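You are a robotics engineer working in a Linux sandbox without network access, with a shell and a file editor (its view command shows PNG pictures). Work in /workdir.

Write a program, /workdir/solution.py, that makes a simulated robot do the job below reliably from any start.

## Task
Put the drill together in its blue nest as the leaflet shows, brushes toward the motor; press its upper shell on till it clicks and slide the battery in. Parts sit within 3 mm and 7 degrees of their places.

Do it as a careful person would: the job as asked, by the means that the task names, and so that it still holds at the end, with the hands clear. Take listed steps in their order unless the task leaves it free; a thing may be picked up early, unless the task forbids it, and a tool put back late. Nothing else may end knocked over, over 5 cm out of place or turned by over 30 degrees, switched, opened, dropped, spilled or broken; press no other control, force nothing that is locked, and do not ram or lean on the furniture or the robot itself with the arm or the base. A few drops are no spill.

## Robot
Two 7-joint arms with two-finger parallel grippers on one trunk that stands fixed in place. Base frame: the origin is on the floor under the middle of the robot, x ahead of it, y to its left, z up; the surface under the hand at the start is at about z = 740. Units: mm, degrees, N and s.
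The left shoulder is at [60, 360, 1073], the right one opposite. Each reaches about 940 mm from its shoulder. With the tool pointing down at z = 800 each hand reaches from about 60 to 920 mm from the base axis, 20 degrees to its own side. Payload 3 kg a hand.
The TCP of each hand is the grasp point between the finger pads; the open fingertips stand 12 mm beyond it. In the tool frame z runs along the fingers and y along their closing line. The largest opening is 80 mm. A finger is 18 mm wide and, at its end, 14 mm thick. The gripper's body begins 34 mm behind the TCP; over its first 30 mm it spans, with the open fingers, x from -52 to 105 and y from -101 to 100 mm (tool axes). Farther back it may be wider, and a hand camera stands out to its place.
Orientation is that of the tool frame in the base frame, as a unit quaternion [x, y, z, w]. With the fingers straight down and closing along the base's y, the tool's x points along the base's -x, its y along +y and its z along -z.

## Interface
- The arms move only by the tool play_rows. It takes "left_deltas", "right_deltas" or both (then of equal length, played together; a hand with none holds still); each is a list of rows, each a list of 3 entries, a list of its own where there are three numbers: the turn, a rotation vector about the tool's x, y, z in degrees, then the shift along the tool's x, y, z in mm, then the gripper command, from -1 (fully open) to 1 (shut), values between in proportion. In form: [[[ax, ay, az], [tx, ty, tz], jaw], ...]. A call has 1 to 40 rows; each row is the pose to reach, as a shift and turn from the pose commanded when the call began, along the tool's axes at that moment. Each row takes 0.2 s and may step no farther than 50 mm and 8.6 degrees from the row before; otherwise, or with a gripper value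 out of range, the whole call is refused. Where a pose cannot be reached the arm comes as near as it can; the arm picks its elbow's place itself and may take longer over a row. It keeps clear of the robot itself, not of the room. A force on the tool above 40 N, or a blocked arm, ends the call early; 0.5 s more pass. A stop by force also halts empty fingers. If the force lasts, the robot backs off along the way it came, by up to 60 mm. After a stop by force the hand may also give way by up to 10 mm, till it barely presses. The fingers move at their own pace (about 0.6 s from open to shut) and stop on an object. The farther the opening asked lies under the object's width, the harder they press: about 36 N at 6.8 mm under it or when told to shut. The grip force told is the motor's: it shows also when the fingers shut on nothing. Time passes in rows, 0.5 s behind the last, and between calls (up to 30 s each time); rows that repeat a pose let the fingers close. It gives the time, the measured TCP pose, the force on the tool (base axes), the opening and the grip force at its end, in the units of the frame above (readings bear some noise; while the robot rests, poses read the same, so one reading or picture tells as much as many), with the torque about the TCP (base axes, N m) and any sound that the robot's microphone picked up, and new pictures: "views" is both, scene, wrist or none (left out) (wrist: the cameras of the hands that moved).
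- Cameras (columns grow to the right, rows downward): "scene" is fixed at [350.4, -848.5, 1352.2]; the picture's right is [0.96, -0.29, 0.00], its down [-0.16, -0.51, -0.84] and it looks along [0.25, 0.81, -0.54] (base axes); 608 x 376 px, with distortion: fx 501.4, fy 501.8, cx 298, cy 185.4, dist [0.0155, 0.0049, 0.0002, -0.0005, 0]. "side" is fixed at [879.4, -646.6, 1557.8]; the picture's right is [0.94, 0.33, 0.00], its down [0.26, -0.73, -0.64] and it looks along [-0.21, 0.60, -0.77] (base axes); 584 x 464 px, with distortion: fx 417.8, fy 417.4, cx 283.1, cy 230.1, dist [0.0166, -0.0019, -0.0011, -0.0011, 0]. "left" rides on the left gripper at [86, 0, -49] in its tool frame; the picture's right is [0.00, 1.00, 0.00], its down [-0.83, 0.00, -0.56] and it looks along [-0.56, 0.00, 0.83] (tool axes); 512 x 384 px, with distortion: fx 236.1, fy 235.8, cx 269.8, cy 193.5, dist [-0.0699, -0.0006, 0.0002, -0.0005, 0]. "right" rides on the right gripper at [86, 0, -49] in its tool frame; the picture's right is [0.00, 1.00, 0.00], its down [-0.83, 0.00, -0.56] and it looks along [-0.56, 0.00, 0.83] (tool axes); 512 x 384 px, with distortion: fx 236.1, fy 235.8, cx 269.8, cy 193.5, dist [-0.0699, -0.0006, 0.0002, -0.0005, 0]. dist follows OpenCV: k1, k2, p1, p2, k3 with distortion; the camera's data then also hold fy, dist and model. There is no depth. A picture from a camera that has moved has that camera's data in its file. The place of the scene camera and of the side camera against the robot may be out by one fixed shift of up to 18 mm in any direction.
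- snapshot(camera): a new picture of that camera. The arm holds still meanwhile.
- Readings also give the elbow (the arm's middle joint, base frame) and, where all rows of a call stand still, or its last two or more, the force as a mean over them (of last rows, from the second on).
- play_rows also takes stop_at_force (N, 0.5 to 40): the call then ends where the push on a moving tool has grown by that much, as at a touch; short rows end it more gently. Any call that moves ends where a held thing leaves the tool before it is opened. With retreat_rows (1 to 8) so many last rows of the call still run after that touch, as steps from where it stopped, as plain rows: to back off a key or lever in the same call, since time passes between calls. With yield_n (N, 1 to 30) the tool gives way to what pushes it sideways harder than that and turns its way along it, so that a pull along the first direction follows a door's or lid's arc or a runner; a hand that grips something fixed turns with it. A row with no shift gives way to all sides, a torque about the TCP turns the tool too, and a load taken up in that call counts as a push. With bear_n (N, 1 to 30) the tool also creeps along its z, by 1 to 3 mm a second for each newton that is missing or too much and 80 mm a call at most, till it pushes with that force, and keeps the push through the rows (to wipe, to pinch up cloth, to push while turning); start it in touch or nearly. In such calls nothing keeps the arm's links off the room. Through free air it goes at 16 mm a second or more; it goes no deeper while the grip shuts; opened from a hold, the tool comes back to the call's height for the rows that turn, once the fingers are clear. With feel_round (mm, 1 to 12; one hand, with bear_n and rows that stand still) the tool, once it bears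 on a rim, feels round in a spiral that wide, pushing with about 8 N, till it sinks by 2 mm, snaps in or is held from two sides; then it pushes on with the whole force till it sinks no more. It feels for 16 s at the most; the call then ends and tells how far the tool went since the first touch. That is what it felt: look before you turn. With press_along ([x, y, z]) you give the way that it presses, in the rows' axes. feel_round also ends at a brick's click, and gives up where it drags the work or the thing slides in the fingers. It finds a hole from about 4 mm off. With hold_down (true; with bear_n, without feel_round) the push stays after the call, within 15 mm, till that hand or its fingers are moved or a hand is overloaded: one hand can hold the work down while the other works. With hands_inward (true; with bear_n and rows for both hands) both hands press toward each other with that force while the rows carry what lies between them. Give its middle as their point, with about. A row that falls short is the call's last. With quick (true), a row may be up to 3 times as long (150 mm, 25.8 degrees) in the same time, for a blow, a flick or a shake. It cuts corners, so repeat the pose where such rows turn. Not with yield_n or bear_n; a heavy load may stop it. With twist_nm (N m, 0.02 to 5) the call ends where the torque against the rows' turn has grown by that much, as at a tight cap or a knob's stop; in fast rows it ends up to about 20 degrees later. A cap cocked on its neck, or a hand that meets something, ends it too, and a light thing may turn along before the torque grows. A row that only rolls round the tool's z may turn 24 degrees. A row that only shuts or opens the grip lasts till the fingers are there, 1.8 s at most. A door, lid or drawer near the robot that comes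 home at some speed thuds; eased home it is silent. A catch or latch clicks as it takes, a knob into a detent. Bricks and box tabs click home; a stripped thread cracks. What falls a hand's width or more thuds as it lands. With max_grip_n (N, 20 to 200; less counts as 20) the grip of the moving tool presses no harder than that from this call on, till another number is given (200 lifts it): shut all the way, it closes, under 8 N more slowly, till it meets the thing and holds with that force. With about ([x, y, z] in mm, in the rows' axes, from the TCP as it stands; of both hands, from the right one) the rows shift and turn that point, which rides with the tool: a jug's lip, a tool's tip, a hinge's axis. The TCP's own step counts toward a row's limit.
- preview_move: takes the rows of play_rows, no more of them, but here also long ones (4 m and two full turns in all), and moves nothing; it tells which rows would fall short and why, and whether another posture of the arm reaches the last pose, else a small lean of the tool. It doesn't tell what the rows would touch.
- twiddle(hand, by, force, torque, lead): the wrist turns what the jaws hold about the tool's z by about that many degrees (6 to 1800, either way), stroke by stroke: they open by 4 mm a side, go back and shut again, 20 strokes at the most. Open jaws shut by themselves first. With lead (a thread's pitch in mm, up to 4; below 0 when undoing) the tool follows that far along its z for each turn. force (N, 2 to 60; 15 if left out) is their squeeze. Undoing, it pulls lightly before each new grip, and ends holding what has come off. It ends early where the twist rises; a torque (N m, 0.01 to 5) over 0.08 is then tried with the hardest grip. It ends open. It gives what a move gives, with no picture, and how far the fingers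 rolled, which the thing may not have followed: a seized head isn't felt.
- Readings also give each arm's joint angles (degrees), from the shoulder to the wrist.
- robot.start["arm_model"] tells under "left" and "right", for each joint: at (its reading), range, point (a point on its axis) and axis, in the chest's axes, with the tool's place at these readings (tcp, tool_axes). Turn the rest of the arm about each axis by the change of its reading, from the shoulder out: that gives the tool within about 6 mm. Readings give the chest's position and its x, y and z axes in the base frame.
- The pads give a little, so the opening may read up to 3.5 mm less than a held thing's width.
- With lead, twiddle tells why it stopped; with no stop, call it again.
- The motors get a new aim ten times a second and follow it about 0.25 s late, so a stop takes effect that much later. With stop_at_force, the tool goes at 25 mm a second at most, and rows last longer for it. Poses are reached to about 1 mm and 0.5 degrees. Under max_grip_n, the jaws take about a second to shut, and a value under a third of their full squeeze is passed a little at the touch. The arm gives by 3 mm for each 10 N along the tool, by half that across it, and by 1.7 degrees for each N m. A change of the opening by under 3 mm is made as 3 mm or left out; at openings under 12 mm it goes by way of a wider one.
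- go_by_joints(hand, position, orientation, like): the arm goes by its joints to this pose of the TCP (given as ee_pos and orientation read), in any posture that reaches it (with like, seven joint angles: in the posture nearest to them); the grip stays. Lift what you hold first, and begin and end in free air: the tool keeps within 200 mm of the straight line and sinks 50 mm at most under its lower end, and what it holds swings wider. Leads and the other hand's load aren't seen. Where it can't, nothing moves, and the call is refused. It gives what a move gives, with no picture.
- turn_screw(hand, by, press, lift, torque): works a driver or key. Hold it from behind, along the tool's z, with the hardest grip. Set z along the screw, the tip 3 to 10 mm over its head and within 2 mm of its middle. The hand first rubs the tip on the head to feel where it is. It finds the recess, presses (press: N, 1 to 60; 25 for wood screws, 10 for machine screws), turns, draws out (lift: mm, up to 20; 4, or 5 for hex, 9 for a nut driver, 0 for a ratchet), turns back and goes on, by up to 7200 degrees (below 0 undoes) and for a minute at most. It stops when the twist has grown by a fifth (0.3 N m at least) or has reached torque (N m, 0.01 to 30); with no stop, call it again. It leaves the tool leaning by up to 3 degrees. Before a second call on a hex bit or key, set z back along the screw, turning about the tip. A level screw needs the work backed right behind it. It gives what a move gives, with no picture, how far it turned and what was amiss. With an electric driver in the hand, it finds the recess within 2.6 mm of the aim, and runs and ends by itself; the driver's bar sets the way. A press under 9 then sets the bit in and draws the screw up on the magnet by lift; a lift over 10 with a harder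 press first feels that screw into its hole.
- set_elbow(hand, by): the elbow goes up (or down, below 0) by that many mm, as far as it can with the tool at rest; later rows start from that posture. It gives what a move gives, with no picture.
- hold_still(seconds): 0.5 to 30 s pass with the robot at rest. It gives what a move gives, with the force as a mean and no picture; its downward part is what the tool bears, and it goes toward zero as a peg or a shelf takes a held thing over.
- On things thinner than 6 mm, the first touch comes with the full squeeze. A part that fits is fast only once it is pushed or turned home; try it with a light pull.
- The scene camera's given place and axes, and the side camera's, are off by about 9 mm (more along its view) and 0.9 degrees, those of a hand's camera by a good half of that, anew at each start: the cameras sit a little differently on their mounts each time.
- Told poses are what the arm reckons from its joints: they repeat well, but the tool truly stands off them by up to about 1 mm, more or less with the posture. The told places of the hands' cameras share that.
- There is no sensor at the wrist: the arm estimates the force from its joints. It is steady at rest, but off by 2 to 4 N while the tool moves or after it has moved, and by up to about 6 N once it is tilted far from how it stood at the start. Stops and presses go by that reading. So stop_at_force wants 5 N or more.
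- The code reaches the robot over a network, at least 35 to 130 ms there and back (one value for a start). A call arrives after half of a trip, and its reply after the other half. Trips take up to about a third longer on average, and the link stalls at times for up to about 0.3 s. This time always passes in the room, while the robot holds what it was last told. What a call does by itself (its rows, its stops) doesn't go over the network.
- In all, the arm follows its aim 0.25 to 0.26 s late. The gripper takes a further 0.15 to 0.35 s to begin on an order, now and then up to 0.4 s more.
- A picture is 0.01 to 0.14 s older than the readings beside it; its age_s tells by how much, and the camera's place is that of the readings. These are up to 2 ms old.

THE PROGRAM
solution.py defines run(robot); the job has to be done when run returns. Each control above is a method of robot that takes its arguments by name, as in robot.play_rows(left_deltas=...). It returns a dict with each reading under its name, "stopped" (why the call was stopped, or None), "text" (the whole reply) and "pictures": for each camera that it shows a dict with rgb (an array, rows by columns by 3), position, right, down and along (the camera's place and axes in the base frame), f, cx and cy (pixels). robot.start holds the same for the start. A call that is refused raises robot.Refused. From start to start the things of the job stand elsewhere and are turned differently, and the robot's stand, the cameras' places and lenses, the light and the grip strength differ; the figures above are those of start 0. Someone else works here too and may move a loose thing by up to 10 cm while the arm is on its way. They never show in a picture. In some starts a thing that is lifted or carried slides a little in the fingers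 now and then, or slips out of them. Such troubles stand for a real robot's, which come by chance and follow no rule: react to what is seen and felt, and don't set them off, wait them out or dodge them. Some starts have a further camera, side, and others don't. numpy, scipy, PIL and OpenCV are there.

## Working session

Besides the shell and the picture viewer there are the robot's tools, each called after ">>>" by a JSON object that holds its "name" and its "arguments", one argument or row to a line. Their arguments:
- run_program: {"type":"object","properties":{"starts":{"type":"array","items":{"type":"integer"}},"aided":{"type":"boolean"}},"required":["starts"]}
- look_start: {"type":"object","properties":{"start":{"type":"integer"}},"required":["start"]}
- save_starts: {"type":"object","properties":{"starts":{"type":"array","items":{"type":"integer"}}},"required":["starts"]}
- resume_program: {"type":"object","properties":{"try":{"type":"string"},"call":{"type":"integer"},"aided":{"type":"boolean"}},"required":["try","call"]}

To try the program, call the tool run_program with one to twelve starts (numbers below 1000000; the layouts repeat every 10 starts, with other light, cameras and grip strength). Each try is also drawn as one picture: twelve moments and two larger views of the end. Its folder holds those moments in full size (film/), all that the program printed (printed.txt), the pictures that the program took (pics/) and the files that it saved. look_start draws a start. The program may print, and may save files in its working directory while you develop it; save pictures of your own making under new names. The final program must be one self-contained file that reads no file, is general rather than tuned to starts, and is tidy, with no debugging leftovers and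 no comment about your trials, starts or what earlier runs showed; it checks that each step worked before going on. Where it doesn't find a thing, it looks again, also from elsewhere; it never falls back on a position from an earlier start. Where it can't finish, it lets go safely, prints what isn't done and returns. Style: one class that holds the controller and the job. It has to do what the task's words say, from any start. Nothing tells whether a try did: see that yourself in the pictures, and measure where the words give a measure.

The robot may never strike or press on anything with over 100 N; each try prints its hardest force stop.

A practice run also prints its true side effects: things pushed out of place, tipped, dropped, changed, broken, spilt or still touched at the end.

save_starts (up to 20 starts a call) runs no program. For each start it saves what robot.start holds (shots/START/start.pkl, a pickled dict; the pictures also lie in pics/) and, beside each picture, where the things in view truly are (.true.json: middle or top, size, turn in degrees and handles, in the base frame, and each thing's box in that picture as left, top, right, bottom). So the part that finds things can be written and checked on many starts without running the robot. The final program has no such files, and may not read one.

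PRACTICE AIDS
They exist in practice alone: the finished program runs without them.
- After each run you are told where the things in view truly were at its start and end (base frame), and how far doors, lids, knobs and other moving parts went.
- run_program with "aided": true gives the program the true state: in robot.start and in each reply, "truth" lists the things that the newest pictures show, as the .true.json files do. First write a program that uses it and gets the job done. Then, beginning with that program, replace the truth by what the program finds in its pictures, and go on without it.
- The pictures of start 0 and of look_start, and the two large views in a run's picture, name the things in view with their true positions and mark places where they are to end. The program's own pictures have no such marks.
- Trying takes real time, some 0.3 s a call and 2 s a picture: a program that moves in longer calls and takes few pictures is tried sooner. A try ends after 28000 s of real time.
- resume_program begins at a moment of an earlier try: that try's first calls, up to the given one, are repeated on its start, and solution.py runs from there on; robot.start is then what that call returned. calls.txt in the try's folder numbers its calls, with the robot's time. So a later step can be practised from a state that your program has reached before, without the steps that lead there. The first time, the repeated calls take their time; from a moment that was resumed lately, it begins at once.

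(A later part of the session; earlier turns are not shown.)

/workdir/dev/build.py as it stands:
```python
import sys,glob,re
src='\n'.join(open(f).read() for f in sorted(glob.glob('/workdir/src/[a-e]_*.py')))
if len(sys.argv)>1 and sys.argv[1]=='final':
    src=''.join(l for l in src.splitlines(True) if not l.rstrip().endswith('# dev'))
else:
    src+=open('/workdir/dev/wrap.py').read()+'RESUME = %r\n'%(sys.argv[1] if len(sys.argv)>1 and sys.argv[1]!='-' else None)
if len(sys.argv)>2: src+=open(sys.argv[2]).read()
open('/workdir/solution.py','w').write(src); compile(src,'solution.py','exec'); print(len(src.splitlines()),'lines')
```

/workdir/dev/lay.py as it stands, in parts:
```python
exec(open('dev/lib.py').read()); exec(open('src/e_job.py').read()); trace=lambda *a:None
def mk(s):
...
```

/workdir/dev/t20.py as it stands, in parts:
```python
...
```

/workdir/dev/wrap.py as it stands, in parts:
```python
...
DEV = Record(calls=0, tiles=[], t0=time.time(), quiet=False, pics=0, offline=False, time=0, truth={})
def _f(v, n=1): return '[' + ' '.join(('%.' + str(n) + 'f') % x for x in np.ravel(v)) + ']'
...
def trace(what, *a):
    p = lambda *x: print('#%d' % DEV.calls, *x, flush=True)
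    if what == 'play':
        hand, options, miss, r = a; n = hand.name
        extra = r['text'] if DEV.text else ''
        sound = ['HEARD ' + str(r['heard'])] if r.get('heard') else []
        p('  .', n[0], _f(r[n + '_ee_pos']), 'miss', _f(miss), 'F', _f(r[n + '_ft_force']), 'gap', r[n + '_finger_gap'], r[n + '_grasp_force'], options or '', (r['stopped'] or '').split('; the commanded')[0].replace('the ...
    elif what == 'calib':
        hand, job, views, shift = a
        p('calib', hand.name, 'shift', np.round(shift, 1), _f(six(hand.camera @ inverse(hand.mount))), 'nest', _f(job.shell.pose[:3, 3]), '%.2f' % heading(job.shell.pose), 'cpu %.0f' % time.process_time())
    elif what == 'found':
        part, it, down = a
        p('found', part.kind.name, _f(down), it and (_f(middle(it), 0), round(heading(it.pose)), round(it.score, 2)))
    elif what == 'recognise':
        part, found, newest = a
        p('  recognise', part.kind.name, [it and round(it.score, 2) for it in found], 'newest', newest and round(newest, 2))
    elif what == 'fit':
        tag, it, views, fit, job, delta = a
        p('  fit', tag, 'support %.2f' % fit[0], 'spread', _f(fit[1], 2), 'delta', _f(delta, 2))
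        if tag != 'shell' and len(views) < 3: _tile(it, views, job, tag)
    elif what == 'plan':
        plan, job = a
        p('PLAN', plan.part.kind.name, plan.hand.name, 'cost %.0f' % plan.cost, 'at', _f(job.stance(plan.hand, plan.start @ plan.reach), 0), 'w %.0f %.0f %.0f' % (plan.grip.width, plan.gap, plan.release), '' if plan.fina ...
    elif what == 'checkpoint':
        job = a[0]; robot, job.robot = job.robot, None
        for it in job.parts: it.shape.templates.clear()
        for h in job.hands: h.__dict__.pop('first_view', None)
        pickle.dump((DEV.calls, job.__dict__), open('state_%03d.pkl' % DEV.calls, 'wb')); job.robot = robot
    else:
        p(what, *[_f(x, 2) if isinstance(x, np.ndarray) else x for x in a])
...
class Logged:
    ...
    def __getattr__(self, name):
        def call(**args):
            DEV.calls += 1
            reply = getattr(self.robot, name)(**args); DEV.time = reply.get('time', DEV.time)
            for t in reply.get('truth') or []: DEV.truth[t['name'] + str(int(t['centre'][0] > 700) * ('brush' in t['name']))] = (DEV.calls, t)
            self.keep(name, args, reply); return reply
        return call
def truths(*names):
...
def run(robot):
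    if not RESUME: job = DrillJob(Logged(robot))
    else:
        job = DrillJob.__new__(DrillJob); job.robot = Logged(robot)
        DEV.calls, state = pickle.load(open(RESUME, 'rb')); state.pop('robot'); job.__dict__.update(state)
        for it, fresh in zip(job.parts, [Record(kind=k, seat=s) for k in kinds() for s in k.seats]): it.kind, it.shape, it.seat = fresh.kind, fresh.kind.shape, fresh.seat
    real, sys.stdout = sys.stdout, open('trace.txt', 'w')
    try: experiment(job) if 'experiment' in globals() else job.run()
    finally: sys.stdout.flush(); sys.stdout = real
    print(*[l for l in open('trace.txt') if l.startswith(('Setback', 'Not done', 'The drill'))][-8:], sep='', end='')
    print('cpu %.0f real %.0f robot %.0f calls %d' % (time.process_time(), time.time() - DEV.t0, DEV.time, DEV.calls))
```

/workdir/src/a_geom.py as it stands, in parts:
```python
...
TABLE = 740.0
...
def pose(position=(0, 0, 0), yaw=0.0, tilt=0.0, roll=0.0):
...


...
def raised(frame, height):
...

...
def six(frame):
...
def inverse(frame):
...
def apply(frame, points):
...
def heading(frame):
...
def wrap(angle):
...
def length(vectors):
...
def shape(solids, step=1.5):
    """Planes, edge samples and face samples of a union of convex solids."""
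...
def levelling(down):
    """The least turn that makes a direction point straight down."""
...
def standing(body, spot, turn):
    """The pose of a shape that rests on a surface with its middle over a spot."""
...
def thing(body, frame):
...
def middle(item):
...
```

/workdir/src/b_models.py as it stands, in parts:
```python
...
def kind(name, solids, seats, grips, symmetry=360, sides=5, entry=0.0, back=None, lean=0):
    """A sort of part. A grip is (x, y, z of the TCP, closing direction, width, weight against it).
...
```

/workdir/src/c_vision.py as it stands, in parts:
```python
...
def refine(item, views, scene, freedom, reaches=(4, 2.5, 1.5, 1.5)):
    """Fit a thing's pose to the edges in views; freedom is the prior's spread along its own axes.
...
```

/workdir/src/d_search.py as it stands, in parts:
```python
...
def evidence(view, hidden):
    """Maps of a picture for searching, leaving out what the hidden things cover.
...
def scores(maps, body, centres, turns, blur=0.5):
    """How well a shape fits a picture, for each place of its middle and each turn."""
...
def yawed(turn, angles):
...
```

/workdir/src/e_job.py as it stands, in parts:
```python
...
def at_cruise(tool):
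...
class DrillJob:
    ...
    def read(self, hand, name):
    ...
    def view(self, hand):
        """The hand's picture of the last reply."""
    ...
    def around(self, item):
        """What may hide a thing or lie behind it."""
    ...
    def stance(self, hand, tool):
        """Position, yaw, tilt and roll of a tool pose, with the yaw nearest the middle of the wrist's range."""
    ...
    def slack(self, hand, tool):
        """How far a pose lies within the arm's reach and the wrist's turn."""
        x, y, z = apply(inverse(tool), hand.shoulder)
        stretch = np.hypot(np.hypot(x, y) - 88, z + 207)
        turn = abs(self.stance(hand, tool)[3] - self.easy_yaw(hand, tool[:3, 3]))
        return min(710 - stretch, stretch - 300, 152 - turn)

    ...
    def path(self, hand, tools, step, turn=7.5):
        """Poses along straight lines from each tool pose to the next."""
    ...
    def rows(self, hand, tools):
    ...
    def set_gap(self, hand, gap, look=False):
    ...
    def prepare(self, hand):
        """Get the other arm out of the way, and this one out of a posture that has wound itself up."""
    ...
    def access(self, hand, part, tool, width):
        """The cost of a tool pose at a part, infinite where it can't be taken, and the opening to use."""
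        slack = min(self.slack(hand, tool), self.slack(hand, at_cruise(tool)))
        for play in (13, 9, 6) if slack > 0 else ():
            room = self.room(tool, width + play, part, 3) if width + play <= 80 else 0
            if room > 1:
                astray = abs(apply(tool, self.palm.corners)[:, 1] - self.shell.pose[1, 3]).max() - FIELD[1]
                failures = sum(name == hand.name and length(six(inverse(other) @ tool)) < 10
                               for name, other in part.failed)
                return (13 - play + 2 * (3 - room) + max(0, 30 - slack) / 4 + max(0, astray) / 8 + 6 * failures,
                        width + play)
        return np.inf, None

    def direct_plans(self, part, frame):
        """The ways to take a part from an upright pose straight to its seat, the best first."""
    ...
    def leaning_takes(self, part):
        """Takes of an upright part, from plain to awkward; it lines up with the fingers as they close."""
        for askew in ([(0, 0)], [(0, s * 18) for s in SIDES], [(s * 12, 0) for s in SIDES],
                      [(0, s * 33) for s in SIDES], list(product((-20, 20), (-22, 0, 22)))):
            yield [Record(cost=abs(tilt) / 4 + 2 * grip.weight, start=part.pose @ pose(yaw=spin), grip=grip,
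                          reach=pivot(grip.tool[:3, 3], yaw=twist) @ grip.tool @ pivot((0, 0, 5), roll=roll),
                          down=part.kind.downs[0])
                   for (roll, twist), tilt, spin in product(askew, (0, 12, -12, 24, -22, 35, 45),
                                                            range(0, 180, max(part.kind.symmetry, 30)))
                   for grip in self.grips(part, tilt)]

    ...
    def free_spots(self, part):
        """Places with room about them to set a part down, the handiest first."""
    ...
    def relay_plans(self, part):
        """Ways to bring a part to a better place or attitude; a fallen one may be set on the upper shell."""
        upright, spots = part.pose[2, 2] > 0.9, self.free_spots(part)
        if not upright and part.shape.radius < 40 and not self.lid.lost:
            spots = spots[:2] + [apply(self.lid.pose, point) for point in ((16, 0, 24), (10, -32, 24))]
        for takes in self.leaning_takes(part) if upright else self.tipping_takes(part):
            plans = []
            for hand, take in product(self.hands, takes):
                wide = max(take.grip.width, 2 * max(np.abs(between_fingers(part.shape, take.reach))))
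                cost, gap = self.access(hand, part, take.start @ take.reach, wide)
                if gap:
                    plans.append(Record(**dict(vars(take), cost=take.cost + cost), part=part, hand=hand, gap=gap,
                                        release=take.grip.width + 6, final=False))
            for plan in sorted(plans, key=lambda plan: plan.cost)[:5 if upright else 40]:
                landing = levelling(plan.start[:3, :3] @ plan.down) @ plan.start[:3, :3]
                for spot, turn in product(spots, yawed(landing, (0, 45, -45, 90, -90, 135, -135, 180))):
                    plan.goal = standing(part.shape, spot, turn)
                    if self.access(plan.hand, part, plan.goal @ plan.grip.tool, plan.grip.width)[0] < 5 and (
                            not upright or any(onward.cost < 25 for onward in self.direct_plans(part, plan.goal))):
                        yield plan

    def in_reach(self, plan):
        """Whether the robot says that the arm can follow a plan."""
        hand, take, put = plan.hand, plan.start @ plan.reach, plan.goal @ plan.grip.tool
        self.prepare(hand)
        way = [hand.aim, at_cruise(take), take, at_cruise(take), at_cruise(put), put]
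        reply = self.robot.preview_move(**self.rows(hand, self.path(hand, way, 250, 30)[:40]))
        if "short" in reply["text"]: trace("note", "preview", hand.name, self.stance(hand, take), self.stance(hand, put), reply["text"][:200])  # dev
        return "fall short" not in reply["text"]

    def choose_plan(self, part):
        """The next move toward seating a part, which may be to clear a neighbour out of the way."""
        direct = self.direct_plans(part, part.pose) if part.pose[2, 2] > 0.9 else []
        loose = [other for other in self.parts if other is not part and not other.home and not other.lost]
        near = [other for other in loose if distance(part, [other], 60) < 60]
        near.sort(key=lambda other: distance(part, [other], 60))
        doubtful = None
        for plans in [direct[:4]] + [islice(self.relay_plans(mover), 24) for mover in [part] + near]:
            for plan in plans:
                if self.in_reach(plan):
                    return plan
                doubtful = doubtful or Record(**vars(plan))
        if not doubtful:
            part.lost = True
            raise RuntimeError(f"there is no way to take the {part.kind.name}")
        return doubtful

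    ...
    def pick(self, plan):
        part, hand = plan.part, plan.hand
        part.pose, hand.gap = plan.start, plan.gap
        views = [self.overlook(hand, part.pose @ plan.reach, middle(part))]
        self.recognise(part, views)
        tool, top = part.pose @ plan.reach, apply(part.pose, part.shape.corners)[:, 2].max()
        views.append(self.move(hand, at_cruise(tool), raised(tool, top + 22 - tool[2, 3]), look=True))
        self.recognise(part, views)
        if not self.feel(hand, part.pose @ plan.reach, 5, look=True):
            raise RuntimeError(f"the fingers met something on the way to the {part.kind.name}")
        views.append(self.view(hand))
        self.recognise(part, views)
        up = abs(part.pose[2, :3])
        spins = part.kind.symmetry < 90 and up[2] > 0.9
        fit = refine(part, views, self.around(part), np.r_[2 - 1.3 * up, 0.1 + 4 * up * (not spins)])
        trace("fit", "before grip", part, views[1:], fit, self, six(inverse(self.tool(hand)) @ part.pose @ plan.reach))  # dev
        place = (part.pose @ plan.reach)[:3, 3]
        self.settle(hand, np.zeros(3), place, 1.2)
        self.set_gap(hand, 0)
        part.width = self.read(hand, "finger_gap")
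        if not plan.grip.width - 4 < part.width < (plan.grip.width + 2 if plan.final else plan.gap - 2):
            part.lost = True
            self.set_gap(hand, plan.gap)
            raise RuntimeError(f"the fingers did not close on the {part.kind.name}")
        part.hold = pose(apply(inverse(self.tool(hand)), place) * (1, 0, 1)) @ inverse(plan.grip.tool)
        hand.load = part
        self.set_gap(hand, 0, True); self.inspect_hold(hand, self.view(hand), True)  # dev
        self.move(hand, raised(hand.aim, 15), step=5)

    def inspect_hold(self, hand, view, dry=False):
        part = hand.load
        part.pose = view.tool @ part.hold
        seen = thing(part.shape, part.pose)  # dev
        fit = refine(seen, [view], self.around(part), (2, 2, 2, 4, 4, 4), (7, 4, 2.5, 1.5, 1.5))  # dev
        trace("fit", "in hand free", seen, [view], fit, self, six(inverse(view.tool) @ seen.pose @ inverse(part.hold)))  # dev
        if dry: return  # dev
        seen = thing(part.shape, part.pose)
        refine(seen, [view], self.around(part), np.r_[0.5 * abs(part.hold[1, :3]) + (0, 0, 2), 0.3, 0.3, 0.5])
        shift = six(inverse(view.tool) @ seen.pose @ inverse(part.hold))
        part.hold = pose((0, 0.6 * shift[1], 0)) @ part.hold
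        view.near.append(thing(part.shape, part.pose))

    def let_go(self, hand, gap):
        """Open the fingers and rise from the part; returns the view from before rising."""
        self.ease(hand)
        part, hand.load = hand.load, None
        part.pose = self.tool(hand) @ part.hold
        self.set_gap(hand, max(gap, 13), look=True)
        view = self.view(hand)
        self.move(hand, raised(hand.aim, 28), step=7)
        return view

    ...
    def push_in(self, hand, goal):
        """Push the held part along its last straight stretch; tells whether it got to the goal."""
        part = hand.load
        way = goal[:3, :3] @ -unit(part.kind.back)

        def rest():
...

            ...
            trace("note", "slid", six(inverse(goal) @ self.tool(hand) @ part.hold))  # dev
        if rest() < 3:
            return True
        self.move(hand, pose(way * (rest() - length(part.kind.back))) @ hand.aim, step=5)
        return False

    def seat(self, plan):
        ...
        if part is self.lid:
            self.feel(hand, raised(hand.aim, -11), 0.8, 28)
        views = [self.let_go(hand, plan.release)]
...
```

```bash
cd /workdir && ls runs/019_start1 | grep -v 'tile_\|state_'; ls runs/019_start1/film runs/019_start1/pics | head -30; cat >> dev/wrap.py <<'E'
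NAMES={'brass brush holder':'brush holder','dust filter':'dust filter','yellow reversing lever':'reversing lever','white work light':'work light','red speed slide':'speed slide','belt clip':'belt clip','drill motor':'motor','gear unit with chuck':'gear unit','grey terminal block':'terminal block','green control board':'control board','blue capacitor':'capacitor','trigger switch':'trigger switch','upper drill shell':'upper shell','drill battery':'battery'}
def judge(job, tag='JUDGE'):
    if not job.robot.start.get('truth'): return
    T = job.robot.robot.snapshot(camera='scene')['truth']; DEV.calls += 1
    top = [t for t in T if t['name'] == 'lower drill shell'] or [t for t in T if t['name'] == 'upper drill shell' and job.lid.home]
    if not top: return
    S = pose((*top[0]['centre'][:2], TABLE), top[0]['yaw'] * .5 + heading(job.shell.pose) * .5) @ pose((*-job.lid.shape.middle[:2], 0)); out = []
    for t in T:
        c = [(apply(inverse(S), t['centre']) - apply(p.seat, p.shape.middle), p) for p in job.parts if p.kind.name == NAMES.get(t['name']) and p.home]
        if c:
            e, p = min(c, key=lambda x: length(x[0])); s = p.kind.symmetry
            out.append('%s %s y%.0f t%s' % (p.kind.name[:7], _f(e), (t['yaw'] - heading(S @ p.seat) + s / 2) % s - s / 2, t['tilt']))
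    print(tag, ' | '.join(out))
E
python3 - <<'E'
s=open('/workdir/dev/wrap.py').read()
s=s.replace("        job = a[0]; robot, job.robot = job.robot, None","        job = a[0]\n        if job.parts[-3].home: judge(job)\n        robot, job.robot = job.robot, None")
s=s.replace("l.startswith(('Setback', 'Not done', 'The drill'))","l.startswith(('Setback', 'Not done', 'The drill'))")
open('/workdir/dev/wrap.py','w').write(s)
E
cat > /tmp/exp.py <<'E'
def experiment(job):
    job.robot.start['truth'] = 1; job.battery.home = True; judge(job)
E
python3 dev/build.py /workdir/runs/019_start1/state_446.pkl /tmp/exp.py
```

```text
calls.txt
film
film.png
log.pkl
pics
printed.txt
solution.py
trace.txt
runs/019_start1/film:
00_0s.png
01_39s.png
02_68s.png
03_138s.png
04_177s.png
05_244s.png
06_305s.png
07_423s.png
08_527s.png
09_732s.png
10_859s.png
11_982s.png

runs/019_start1/pics:
000_left.json
000_left.png
000_right.json
000_right.png
000_scene.json
000_scene.png
000_side.json
000_side.png
004_right.json
004_right.png
007_right.json
007_right.png
010_right.json
010_right.png
012_right.json
1647 lines
```

>>> {"name": "resume_program", "arguments": {
  "try": "019_start1",
  "call": 477,
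  "aided": true
}}

```text
start 1: the program ran to its end; ended at 984 s after 1 calls; force stops 0; side effects: none; picture: runs/023_start1/film.png
truly, at the start (base frame, mm): gear unit with chuck middle [812.0, 172.0, 760.0], turned 37.0 degrees; drill motor middle [854.0, -47.0, 758.0], turned -84.0 degrees; brass brush holder middle [658.0, 97.0, 752.0], turned 88.0 degrees; brass brush holder middle [714.0, 54.0, 752.0], turned 149.0 degrees; dust filter middle [419.0, 7.0, 753.0], turned 9.0 degrees; red speed slide middle [522.0, 23.0, 751.0], turned -19.0 degrees; white work light middle [833.0, -127.0, 751.0], turned 156.0 degrees; yellow reversing lever middle [423.0, -46.0, 751.0], turned 20.0 degrees; belt clip middle [458.0, -222.0, 751.0], turned -54.0 degrees; trigger switch middle [615.0, 120.0, 756.0], turned -88.0 degrees; blue capacitor middle [724.0, 109.0, 755.0], turned 88.0 degrees; green control board middle [833.0, 86.0, 756.0], turned 57.0 degrees; grey terminal block middle [767.0, 78.0, 755.0], turned 39.0 degrees; drill battery middle [558.0, -303.0, 764.0], turned 57.0 degrees; upper drill shell middle [762.0, -393.0, 752.0], turned 96.0 degrees; lower drill shell middle [687.0, -134.0, 758.0], turned -90.0 degrees
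truly, at the end (base frame, mm): gear unit with chuck middle [750.0, -59.0, 770.0], turned -90.0 degrees; red speed slide middle [777.0, -93.0, 770.0], turned -90.0 degrees; white work light middle [722.0, -82.0, 770.0], turned 90.0 degrees; yellow reversing lever middle [708.0, -117.0, 769.0], turned 10.0 degrees; belt clip middle [631.0, -184.0, 770.0], turned -170.0 degrees; trigger switch middle [690.0, -135.0, 770.0], turned -80.0 degrees; drill battery middle [599.0, -163.0, 770.0], turned -81.0 degrees; upper drill shell middle [688.0, -133.0, 782.0], turned -90.0 degrees
cpu 2 real 3 robot 0 calls 447
```

```bash
cd /workdir && cat runs/023_*/trace.txt
```

```text
JUDGE gear un [2.0 -0.1 0.0] y0 t15 | speed s [0.8 -0.9 0.1] y0 t0 | work li [-0.1 -0.3 0.1] y0 t0 | reversi [0.0 -0.5 -0.9] y0 t7 | belt cl [0.7 0.4 0.1] y0 t5 | trigger [-0.4 -0.4 0.0] y0 t0 | battery [-0.4 0.1 -0.1] y-1 t0 | upper s [0.0 -0.0 -0.0] y0 t0
```

```bash
cd /workdir && export OMP_NUM_THREADS=1 OPENBLAS_NUM_THREADS=1 && python3 - <<'E'
s=open('src/e_job.py').read()
def rep(a,b,new):
    global s
    i=s.index(a); j=s.index(b,i); s=s[:i]+new+s[j:]
def sub(a,b):
    global s
    assert s.count(a)==1,(a,s.count(a)); s=s.replace(a,b)
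rep("    def inspect_hold(self","    def let_go(",'''    def inspect_hold(self, hand, view):
        """See where the held part sits between the pads, and whether it has slid down."""
        part = hand.load
        part.pose, drops = view.tool @ part.hold, np.arange(-1, 9, 0.5)
        match = scores(evidence(view, []), part.shape, middle(part) - np.outer(drops, (0, 0, 1)),
                       part.pose[None, :3, :3]).ravel()
        slid = match.max() > match[drops < 1.5].max() + 0.06
        seen = thing(part.shape, raised(part.pose, -drops[match.argmax()] * slid))
        fit = refine(seen, [view], self.around(part), np.r_[0.5 * abs(part.hold[1, :3]) + (0, 0, 2), 0.3, 0.3, 0.5])
        shift = six(inverse(view.tool) @ seen.pose @ inverse(part.hold))
        trace("fit", "in hand" + " SLID" * int(slid), seen, [view], fit, self, shift)  # dev
        part.hold = pose((0, 0.6 * shift[1], shift[2] * slid)) @ part.hold
        view.near.append(thing(part.shape, view.tool @ part.hold))

''')
sub("        self.set_gap(hand, 0, True); self.inspect_hold(hand, self.view(hand), True)  # dev\n","")
sub("        if rest() < 3:\n","        if rest() < (1 if part is self.battery else 5):\n")
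sub("raised(hand.aim, -11), 0.8, 28)","raised(hand.aim, -16), 0.8, 28)")
sub("min(710 - stretch","min(716 - stretch")
sub("max(0, 30 - slack) / 4","max(0, 34 - slack) / 4")
sub("list(product((-20, 20), (-22, 0, 22)))):","list(product((-20, 20), (-22, 0, 22))),\n                      list(product((-16, -8, 0, 8, 16), (-42, -33, 33, 42)))):")
sub("(0, 12, -12, 24, -22, 35, 45)","(0, 12, -12, 24, -22, 35, 44, 50)")
rep("            for plan in sorted(plans, key=lambda plan: plan.cost)[:5 if","    def choose_plan",'''            for plan in sorted(plans, key=lambda plan: plan.cost)[:5 if upright else 40]:
                landing = levelling(plan.start[:3, :3] @ plan.down) @ plan.start[:3, :3]
                goals = (standing(part.shape, spot, turn)
                         for spot, turn in product(spots, yawed(landing, (0, 45, -45, 90, -90, 135, -135, 180))))
                for plan.goal in islice((goal for goal in goals if serves(plan, goal)), 3):
                    yield plan

    def in_reach(self, plan):
        """Whether the robot says that the arm can follow a plan."""
        hand, take, put = plan.hand, plan.start @ plan.reach, plan.goal @ plan.grip.tool
        self.prepare(hand)
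        way = [hand.aim, at_cruise(take), take, at_cruise(take), at_cruise(put), put]
        reply = self.robot.preview_move(**self.rows(hand, self.path(hand, way, 250, 30)[:40]))
        if "short" in reply["text"]: trace("note", "preview", hand.name, self.stance(hand, take), self.stance(hand, put), reply["text"][:200])  # dev
        return "fall short" not in reply["text"]

''')
sub('''        upright, spots = part.pose[2, 2] > 0.9, self.free_spots(part)
''','''        def serves(plan, goal):
            return self.access(plan.hand, part, goal @ plan.grip.tool, plan.grip.width)[0] < 5 and (
                not upright or any(onward.cost < 25 for onward in self.direct_plans(part, goal)))

        upright, spots = part.pose[2, 2] > 0.9, self.free_spots(part)
''')
open('src/e_job.py','w').write(s)
s=open('dev/wrap.py').read()
sub("            for t in reply.get('truth') or []: DEV","""            for t in reply.get('truth') or []:
                if ('lever' in t['name'] or 'clip' in t['name']) and t['tilt'] != DEV.truth.get(t['name'] + '0', (0, {'tilt': 0}))[1]['tilt']: print('#%d TILT' % DEV.calls, t['name'], t['tilt'], 't', DEV.time)
            for t in reply.get('truth') or []: DEV""")
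open('dev/wrap.py','w').write(s)
E
python3 dev/t20.py 6 0 1 & python3 dev/t20.py 5 2 3 4; wait; python3 dev/build.py
```

```text
5 6s brush:l9 brush:r8 dust :r8 rever:r6w1 work :l29w1(t-22 r-0 x0)>r0 speed:r8 belt :l1 motor:l11 gear :l13 termi:r0 contr:l4 capac:r11 trigg:r6w1 upper:r4 batte:l1
6 12s brush:r5(t12 r0 x0)>r2 brush:l30(t44 r8 x37)>r2 dust :l1(t0 r0 x0)>r3 rever:r6 work :r0 speed:r0 belt :r3 motor:l11 gear :l3 termi:r0 contr:r3 capac:r2 trigg:r7w1 upper:r1 batte:r0
2 9s brush:l21 brush:l0(t0 r0 x0)>r2 dust :l0(t0 r0 x0)>r3 rever:l11w1 work :l6w1(t-12 r0 x0)>r9w1 speed:r9w1(t-12 r0 x0)>r0 belt :r0 motor:r4 gear :r1 termi:r0 contr:r3 capac:l7 trigg:r6w1 upper:r0 batte:r0
0 8s brush:r9 brush:l33w3(t44 r0 x0)>r2 dust :r8w2(t12 r0 x0)>r3 rever:r3 work :r0 speed:r0 belt :l1 motor:l10 gear :l13 termi:r0 contr:r4 capac:r2 trigg:r15w1 upper:r3 batte:l1
3 8s brush:r2 brush:r4 dust :r3 rever:l4 work :l14w1 speed:r8 belt :r5 motor:r0(t0 r0 x0)>r4 gear :l8 termi:l11w1(t24 r0 x0)>r0 contr:r3 capac:r2 trigg:r7w1 upper:r1 batte:r0
1 6s brush:r2 brush:r5 dust :r3 rever:r3 work :r7(t12 r0 x0)>r0 speed:r0 belt :r0 motor:r21w3(t35 r0 x0)>r4 gear :l27w3 termi:l4 contr:l6(t-22 r0 x0)>r3 capac:l11 trigg:r6w1 upper:r2 batte:r0
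4 10s brush:r2 brush:r2 dust :r3 rever:r3 work :r0 speed:r5 belt :l11 motor:r6(t-12 r0 x0)>r9 gear :l8 termi:r0 contr:r5w1(t-12 r-12 x12)>r3 capac:l3 trigg:r15w1 upper:r0 batte:r0
1651 lines
```

>>> {"name": "run_program", "arguments": {
  "starts": [4,5,6,7,8,9],
  "aided": true
}}

```text
start 4: the program crashed; ended at 602 s after 259 calls; force stops 0; side effects: none; picture: runs/024_start4/film.png
truly, at the start (base frame, mm): gear unit with chuck middle [778.0, 175.0, 760.0], turned -89.0 degrees; drill motor middle [765.0, 14.0, 758.0], turned 86.0 degrees; brass brush holder middle [555.0, 18.0, 752.0], turned 4.0 degrees; brass brush holder middle [440.0, 90.0, 752.0], turned 134.0 degrees; dust filter middle [626.0, 127.0, 753.0], turned 6.0 degrees; red speed slide middle [791.0, -82.0, 751.0], turned 178.0 degrees; white work light middle [576.0, 63.0, 751.0], turned -180.0 degrees; yellow reversing lever middle [623.0, 56.0, 751.0], turned -1.0 degrees; belt clip middle [684.0, 197.0, 751.0], turned 74.0 degrees; trigger switch middle [572.0, 193.0, 756.0], turned 85.0 degrees; blue capacitor middle [733.0, 115.0, 755.0], turned 112.0 degrees; green control board middle [852.0, -378.0, 756.0], turned 35.0 degrees; grey terminal block middle [488.0, -370.0, 755.0], turned -63.0 degrees; drill battery middle [469.0, -120.0, 764.0], turned 80.0 degrees; upper drill shell middle [661.0, -374.0, 752.0], turned -109.0 degrees; lower drill shell middle [637.0, -134.0, 758.0], turned -90.0 degrees
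truly, at the end (base frame, mm): gear unit with chuck middle [778.0, 175.0, 760.0], turned -89.0 degrees; drill motor middle [765.0, 14.0, 758.0], turned 86.0 degrees; brass brush holder middle [713.0, -173.0, 770.0], turned 91.0 degrees; brass brush holder middle [685.0, -174.0, 770.0], turned -89.0 degrees; dust filter middle [699.0, -195.0, 770.0], turned 91.0 degrees; red speed slide middle [725.0, -91.0, 770.0], turned -89.0 degrees; white work light middle [670.0, -83.0, 770.0], turned 91.0 degrees; yellow reversing lever middle [656.0, -117.0, 769.0], turned 11.0 degrees; belt clip middle [659.0, -43.0, 757.0], turned 149.0 degrees; trigger switch middle [572.0, 193.0, 756.0], turned 85.0 degrees; blue capacitor middle [733.0, 115.0, 755.0], turned 112.0 degrees; green control board middle [852.0, -378.0, 756.0], turned 35.0 degrees; grey terminal block middle [488.0, -370.0, 755.0], turned -63.0 degrees; drill battery middle [469.0, -120.0, 764.0], turned 80.0 degrees; upper drill shell middle [661.0, -374.0, 752.0], turned -109.0 degrees; black dust cap middle [771.0, -590.0, 752.0], turned 90.0 degrees
Traceback (most recent call last):
  File "solution.py", line 1634, in run
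    try: experiment(job) if 'experiment' in globals() else job.run()
                                                           ~~~~~~~^^
  File "solution.py", line 1544, in run
    self.assemble()
    ~~~~~~~~~~~~~^^
  File "solution.py", line 1538, in assemble
    if not self.persist(lambda: self.advance(part), lambda: part.home, 12):
           ~~~~~~~~~~~~^^^^^^^^^^^^^^^^^^^^^^^^^^^^^^^^^^^^^^^^^^^^^^^^^^^
  File "solution.py", line 1528, in persist
    step()
    ~~~~^^
  File "solution.py", line 1538, in <lambda>
    if not self.persist(lambda: self.advance(part), lambda: part.home, 12):
                                ~~~~~~~~~~~~^^^^^^
  File "solution.py", line 1493, in advance
    plan = self.choose_plan(part)
  File "solution.py", line 1344, in choose_plan
    for plan in plans:
                ^^^^^
  File "solution.py", line 1316, in relay_plans
    cost, gap = self.access(hand, part, take.start @ take.reach, wide)
                ~~~~~~~~~~~^^^^^^^^^^^^^^^^^^^^^^^^^^^^^^^^^^^^^^^^^^^
  File "solution.py", line 1239, in access
    slack = min(self.slack(hand, tool), self.slack(hand, at_cruise(tool)))
                ~~~~~~~~~~^^^^^^^^^^^^
  File "solution.py", line 941, in slack
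    turn = abs(self.stance(hand, tool)[3] - self.easy_yaw(hand, tool[:3, 3]))
               ~~~~~~~~~~~^^^^^^^^^^^^
  File "solution.py", line 929, in stance
    yaw, tilt, roll = Rotation.from_matrix((tool @ DOWN)[:3, :3]).as_euler("ZYX", degrees=True)
                      ~~~~~~~~~~~~~~~~~~~~^^^^^^^^^^^^^^^^^^^^^^^
  File "scipy/spatial/transform/_rotation.pyx", line 1143, in scipy.spatial.transform._rotation.Rotation.from_matrix
ValueError: Non-positive determinant (left-handed or null coordinate frame) in rotation matrix 0: [[ 0.1 -1.  -0.1]
 [-0.8 -0.1  0.6]
 [ 0.6  0.   0.8]].

start 5: the program ran to its end; ended at 847 s after 401 calls; force stops 0; side effects: none; picture: runs/024_start5/film.png
truly, at the start (base frame, mm): gear unit with chuck middle [720.0, 275.0, 760.0], turned -168.0 degrees; drill motor middle [760.0, 34.0, 758.0], turned -89.0 degrees; brass brush holder middle [707.0, 179.0, 752.0], turned -102.0 degrees; brass brush holder middle [701.0, 98.0, 752.0], turned -178.0 degrees; dust filter middle [571.0, 213.0, 753.0], turned -161.0 degrees; red speed slide middle [544.0, -202.0, 751.0], turned 93.0 degrees; white work light middle [898.0, 254.0, 751.0], turned 55.0 degrees; yellow reversing lever middle [399.0, 13.0, 751.0], turned 134.0 degrees; belt clip middle [655.0, 147.0, 751.0], turned 70.0 degrees; trigger switch middle [577.0, 84.0, 756.0], turned 96.0 degrees; blue capacitor middle [801.0, -68.0, 755.0], turned 169.0 degrees; green control board middle [784.0, 144.0, 756.0], turned -60.0 degrees; grey terminal block middle [757.0, -164.0, 755.0], turned -157.0 degrees; drill battery middle [390.0, -173.0, 764.0], turned 147.0 degrees; upper drill shell middle [633.0, -373.0, 752.0], turned 0.0 degrees; lower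 drill shell middle [637.0, -84.0, 758.0], turned -90.0 degrees
truly, at the end (base frame, mm): gear unit with chuck middle [698.0, -7.0, 770.0], turned -89.0 degrees; drill motor middle [699.0, -104.0, 770.0], turned -89.0 degrees; brass brush holder middle [685.0, -123.0, 770.0], turned -90.0 degrees; brass brush holder middle [714.0, -124.0, 770.0], turned 90.0 degrees; dust filter middle [700.0, -145.0, 770.0], turned -90.0 degrees; red speed slide middle [726.0, -42.0, 770.0], turned -90.0 degrees; white work light middle [672.0, -32.0, 770.0], turned 90.0 degrees; yellow reversing lever middle [658.0, -66.0, 769.0], turned 10.0 degrees; belt clip middle [581.0, -134.0, 770.0], turned -170.0 degrees; trigger switch middle [640.0, -85.0, 770.0], turned -80.0 degrees; blue capacitor middle [619.0, -101.0, 769.0], turned -19.0 degrees; green control board middle [603.0, -104.0, 770.0], turned 100.0 degrees; grey terminal block middle [591.0, -106.0, 769.0], turned -80.0 degrees; drill battery middle [550.0, -114.0, 770.0], turned -80.0 degrees; upper drill shell middle [637.0, -83.0, 782.0], turned -90.0 degrees
Setback: the brush holder stands otherwise than it seemed.
Setback: the work light stands otherwise than it seemed.
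Setback: the speed slide stands otherwise than it seemed.
Setback: the motor is not where it was.
The drill is together.
cpu 170 real 674 robot 847 calls 401

start 6: the program ran to its end; ended at 812 s after 378 calls; force stops 0; side effects: none; picture: runs/024_start6/film.png
truly, at the start (base frame, mm): gear unit with chuck middle [768.0, 188.0, 760.0], turned -89.0 degrees; drill motor middle [594.0, 199.0, 758.0], turned 61.0 degrees; brass brush holder middle [752.0, -161.0, 752.0], turned 18.0 degrees; brass brush holder middle [922.0, 159.0, 752.0], turned -159.0 degrees; dust filter middle [667.0, 192.0, 753.0], turned -162.0 degrees; red speed slide middle [458.0, -82.0, 751.0], turned 169.0 degrees; white work light middle [419.0, -42.0, 751.0], turned 56.0 degrees; yellow reversing lever middle [770.0, -88.0, 751.0], turned -140.0 degrees; belt clip middle [535.0, 177.0, 751.0], turned 96.0 degrees; trigger switch middle [413.0, 136.0, 756.0], turned -144.0 degrees; blue capacitor middle [554.0, -221.0, 755.0], turned -149.0 degrees; green control board middle [655.0, 75.0, 756.0], turned 82.0 degrees; grey terminal block middle [641.0, -223.0, 755.0], turned -105.0 degrees; drill battery middle [418.0, -159.0, 764.0], turned 117.0 degrees; upper drill shell middle [595.0, -366.0, 752.0], turned 70.0 degrees; lower drill shell middle [637.0, -84.0, 758.0], turned -90.0 degrees
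truly, at the end (base frame, mm): gear unit with chuck middle [700.0, -7.0, 770.0], turned -90.0 degrees; drill motor middle [700.0, -105.0, 770.0], turned -90.0 degrees; brass brush holder middle [714.0, -125.0, 770.0], turned 90.0 degrees; brass brush holder middle [685.0, -124.0, 770.0], turned -90.0 degrees; dust filter middle [699.0, -146.0, 770.0], turned 89.0 degrees; red speed slide middle [727.0, -43.0, 770.0], turned -90.0 degrees; white work light middle [673.0, -33.0, 770.0], turned 90.0 degrees; yellow reversing lever middle [659.0, -67.0, 769.0], turned 10.0 degrees; belt clip middle [580.0, -134.0, 770.0], turned -170.0 degrees; trigger switch middle [640.0, -85.0, 770.0], turned -80.0 degrees; blue capacitor middle [619.0, -101.0, 769.0], turned 136.0 degrees; green control board middle [604.0, -104.0, 770.0], turned -80.0 degrees; grey terminal block middle [592.0, -106.0, 769.0], turned -80.0 degrees; drill battery middle [550.0, -113.0, 770.0], turned -80.0 degrees; upper drill shell middle [638.0, -83.0, 782.0], turned -90.0 degrees
The drill is together.
cpu 160 real 657 robot 812 calls 378

start 7: the program ran to its end; ended at 875 s after 393 calls; force stops 1, the hardest at 40 N; side effects: none; picture: runs/024_start7/film.png
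truly, at the start (base frame, mm): gear unit with chuck middle [765.0, 269.0, 760.0], turned -80.0 degrees; drill motor middle [799.0, 61.0, 758.0], turned -114.0 degrees; brass brush holder middle [571.0, 312.0, 752.0], turned 81.0 degrees; brass brush holder middle [416.0, 52.0, 752.0], turned 46.0 degrees; dust filter middle [482.0, 196.0, 753.0], turned 17.0 degrees; red speed slide middle [481.0, 87.0, 751.0], turned 60.0 degrees; white work light middle [434.0, 139.0, 751.0], turned 141.0 degrees; yellow reversing lever middle [527.0, 249.0, 751.0], turned 1.0 degrees; belt clip middle [696.0, 353.0, 751.0], turned -119.0 degrees; trigger switch middle [689.0, 254.0, 756.0], turned 165.0 degrees; blue capacitor middle [830.0, 252.0, 755.0], turned 41.0 degrees; green control board middle [434.0, -118.0, 756.0], turned 140.0 degrees; grey terminal block middle [721.0, -125.0, 755.0], turned -3.0 degrees; drill battery middle [555.0, -244.0, 764.0], turned 169.0 degrees; upper drill shell middle [712.0, -265.0, 752.0], turned 21.0 degrees; lower drill shell middle [637.0, 16.0, 758.0], turned -90.0 degrees
truly, at the end (base frame, mm): gear unit with chuck middle [699.0, 93.0, 770.0], turned -90.0 degrees; drill motor middle [700.0, -6.0, 770.0], turned -90.0 degrees; brass brush holder middle [714.0, -25.0, 770.0], turned 90.0 degrees; brass brush holder middle [685.0, -25.0, 770.0], turned -90.0 degrees; dust filter middle [699.0, -46.0, 770.0], turned -90.0 degrees; red speed slide middle [727.0, 57.0, 770.0], turned -90.0 degrees; white work light middle [672.0, 67.0, 770.0], turned 90.0 degrees; yellow reversing lever middle [658.0, 32.0, 769.0], turned 10.0 degrees; belt clip middle [581.0, -35.0, 770.0], turned -170.0 degrees; trigger switch middle [640.0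, 13.0, 770.0], turned -80.0 degrees; blue capacitor middle [619.0, -3.0, 769.0], turned -117.0 degrees; green control board middle [604.0, -5.0, 770.0], turned -80.0 degrees; grey terminal block middle [591.0, -8.0, 769.0], turned 100.0 degrees; drill battery middle [549.0, -15.0, 770.0], turned -80.0 degrees; upper drill shell middle [638.0, 16.0, 782.0], turned -90.0 degrees
Setback: the reversing lever is not where it was.
The drill is together.
cpu 175 real 688 robot 875 calls 393

start 8: the program ran to its end; ended at 1678 s after 737 calls; force stops 0; side effects: none; picture: runs/024_start8/film.png
truly, at the start (base frame, mm): gear unit with chuck middle [817.0, 233.0, 760.0], turned -37.0 degrees; drill motor middle [759.0, 78.0, 758.0], turned 7.0 degrees; brass brush holder middle [766.0, -216.0, 752.0], turned -62.0 degrees; brass brush holder middle [606.0, 201.0, 752.0], turned -16.0 degrees; dust filter middle [659.0, 120.0, 753.0], turned 164.0 degrees; red speed slide middle [483.0, 87.0, 751.0], turned -174.0 degrees; white work light middle [788.0, 135.0, 751.0], turned -143.0 degrees; yellow reversing lever middle [417.0, 256.0, 751.0], turned 3.0 degrees; belt clip middle [470.0, 206.0, 751.0], turned -32.0 degrees; trigger switch middle [391.0, 82.0, 756.0], turned 33.0 degrees; blue capacitor middle [787.0, -23.0, 755.0], turned 55.0 degrees; green control board middle [699.0, -178.0, 756.0], turned 170.0 degrees; grey terminal block middle [718.0, -362.0, 755.0], turned 44.0 degrees; drill battery middle [437.0, -207.0, 764.0], turned 26.0 degrees; upper drill shell middle [588.0, -319.0, 752.0], turned 11.0 degrees; lower drill shell middle [637.0, -84.0, 758.0], turned -90.0 degrees
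truly, at the end (base frame, mm): gear unit with chuck middle [821.0, 236.0, 761.0], turned -34.0 degrees; drill motor middle [700.0, -104.0, 770.0], turned -90.0 degrees; brass brush holder middle [714.0, -123.0, 770.0], turned 90.0 degrees; brass brush holder middle [686.0, -123.0, 770.0], turned -90.0 degrees; dust filter middle [699.0, -145.0, 770.0], turned -90.0 degrees; red speed slide middle [727.0, -41.0, 770.0], turned -90.0 degrees; white work light middle [671.0, -32.0, 770.0], turned 90.0 degrees; yellow reversing lever middle [658.0, -66.0, 769.0], turned 10.0 degrees; belt clip middle [580.0, -135.0, 770.0], turned -170.0 degrees; trigger switch middle [391.0, 82.0, 756.0], turned 33.0 degrees; blue capacitor middle [787.0, -23.0, 755.0], turned 55.0 degrees; green control board middle [699.0, -178.0, 756.0], turned 170.0 degrees; grey terminal block middle [718.0, -362.0, 755.0], turned 44.0 degrees; drill battery middle [437.0, -207.0, 764.0], turned 26.0 degrees; upper drill shell middle [588.0, -319.0, 752.0], turned 11.0 degrees
Setback: the gear unit is not to be found.
Setback: the gear unit is not to be found.
Setback: the gear unit is not to be found.
Setback: the gear unit is not to be found.
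Setback: the gear unit is not to be found.
Setback: the gear unit is not to be found.
Setback: the gear unit is not to be found.
Not done: the gear unit is not in its place; the terminal block is not in its place; the control board is not in its place; the capacitor is not in its place; the trigger switch is not in its place; the upper shell is not in its place; the battery is not in its place.
cpu 249 real 998 robot 1678 calls 737

start 9: the program ran to its end; ended at 864 s after 419 calls; force stops 0; side effects: none; picture: runs/024_start9/film.png
truly, at the start (base frame, mm): gear unit with chuck middle [774.0, 172.0, 760.0], turned 85.0 degrees; drill motor middle [792.0, -5.0, 758.0], turned -92.0 degrees; brass brush holder middle [504.0, 129.0, 752.0], turned 70.0 degrees; brass brush holder middle [662.0, 237.0, 752.0], turned 33.0 degrees; dust filter middle [475.0, 175.0, 753.0], turned -52.0 degrees; red speed slide middle [759.0, 58.0, 751.0], turned -72.0 degrees; white work light middle [575.0, 170.0, 751.0], turned 147.0 degrees; yellow reversing lever middle [478.0, 254.0, 751.0], turned 107.0 degrees; belt clip middle [678.0, 142.0, 751.0], turned -143.0 degrees; trigger switch middle [419.0, 38.0, 756.0], turned -50.0 degrees; blue capacitor middle [660.0, -249.0, 755.0], turned -67.0 degrees; green control board middle [720.0, -248.0, 756.0], turned 160.0 degrees; grey terminal block middle [751.0, -23.0, 755.0], turned -80.0 degrees; drill battery middle [502.0, -312.0, 764.0], turned -35.0 degrees; upper drill shell middle [694.0, -393.0, 752.0], turned 104.0 degrees; lower drill shell middle [637.0, -84.0, 758.0], turned -90.0 degrees
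truly, at the end (base frame, mm): gear unit with chuck middle [698.0, -6.0, 770.0], turned -89.0 degrees; drill motor middle [700.0, -103.0, 770.0], turned -89.0 degrees; brass brush holder middle [714.0, -122.0, 770.0], turned 91.0 degrees; brass brush holder middle [685.0, -123.0, 770.0], turned -89.0 degrees; dust filter middle [700.0, -144.0, 770.0], turned -89.0 degrees; red speed slide middle [726.0, -40.0, 770.0], turned -90.0 degrees; yellow reversing lever middle [658.0, -66.0, 769.0], turned 11.0 degrees; belt clip middle [581.0, -135.0, 770.0], turned -169.0 degrees; trigger switch middle [639.0, -85.0, 770.0], turned -79.0 degrees; blue capacitor middle [618.0, -102.0, 769.0], turned -135.0 degrees; green control board middle [603.0, -104.0, 770.0], turned 101.0 degrees; grey terminal block middle [591.0, -106.0, 769.0], turned -79.0 degrees; drill battery middle [550.0, -114.0, 770.0], turned -79.0 degrees; upper drill shell middle [637.0, -83.0, 782.0], turned -89.0 degrees
Setback: the brush holder stands otherwise than it seemed.
Setback: the motor slipped out of the fingers.
The drill is together.
cpu 179 real 695 robot 864 calls 419
```

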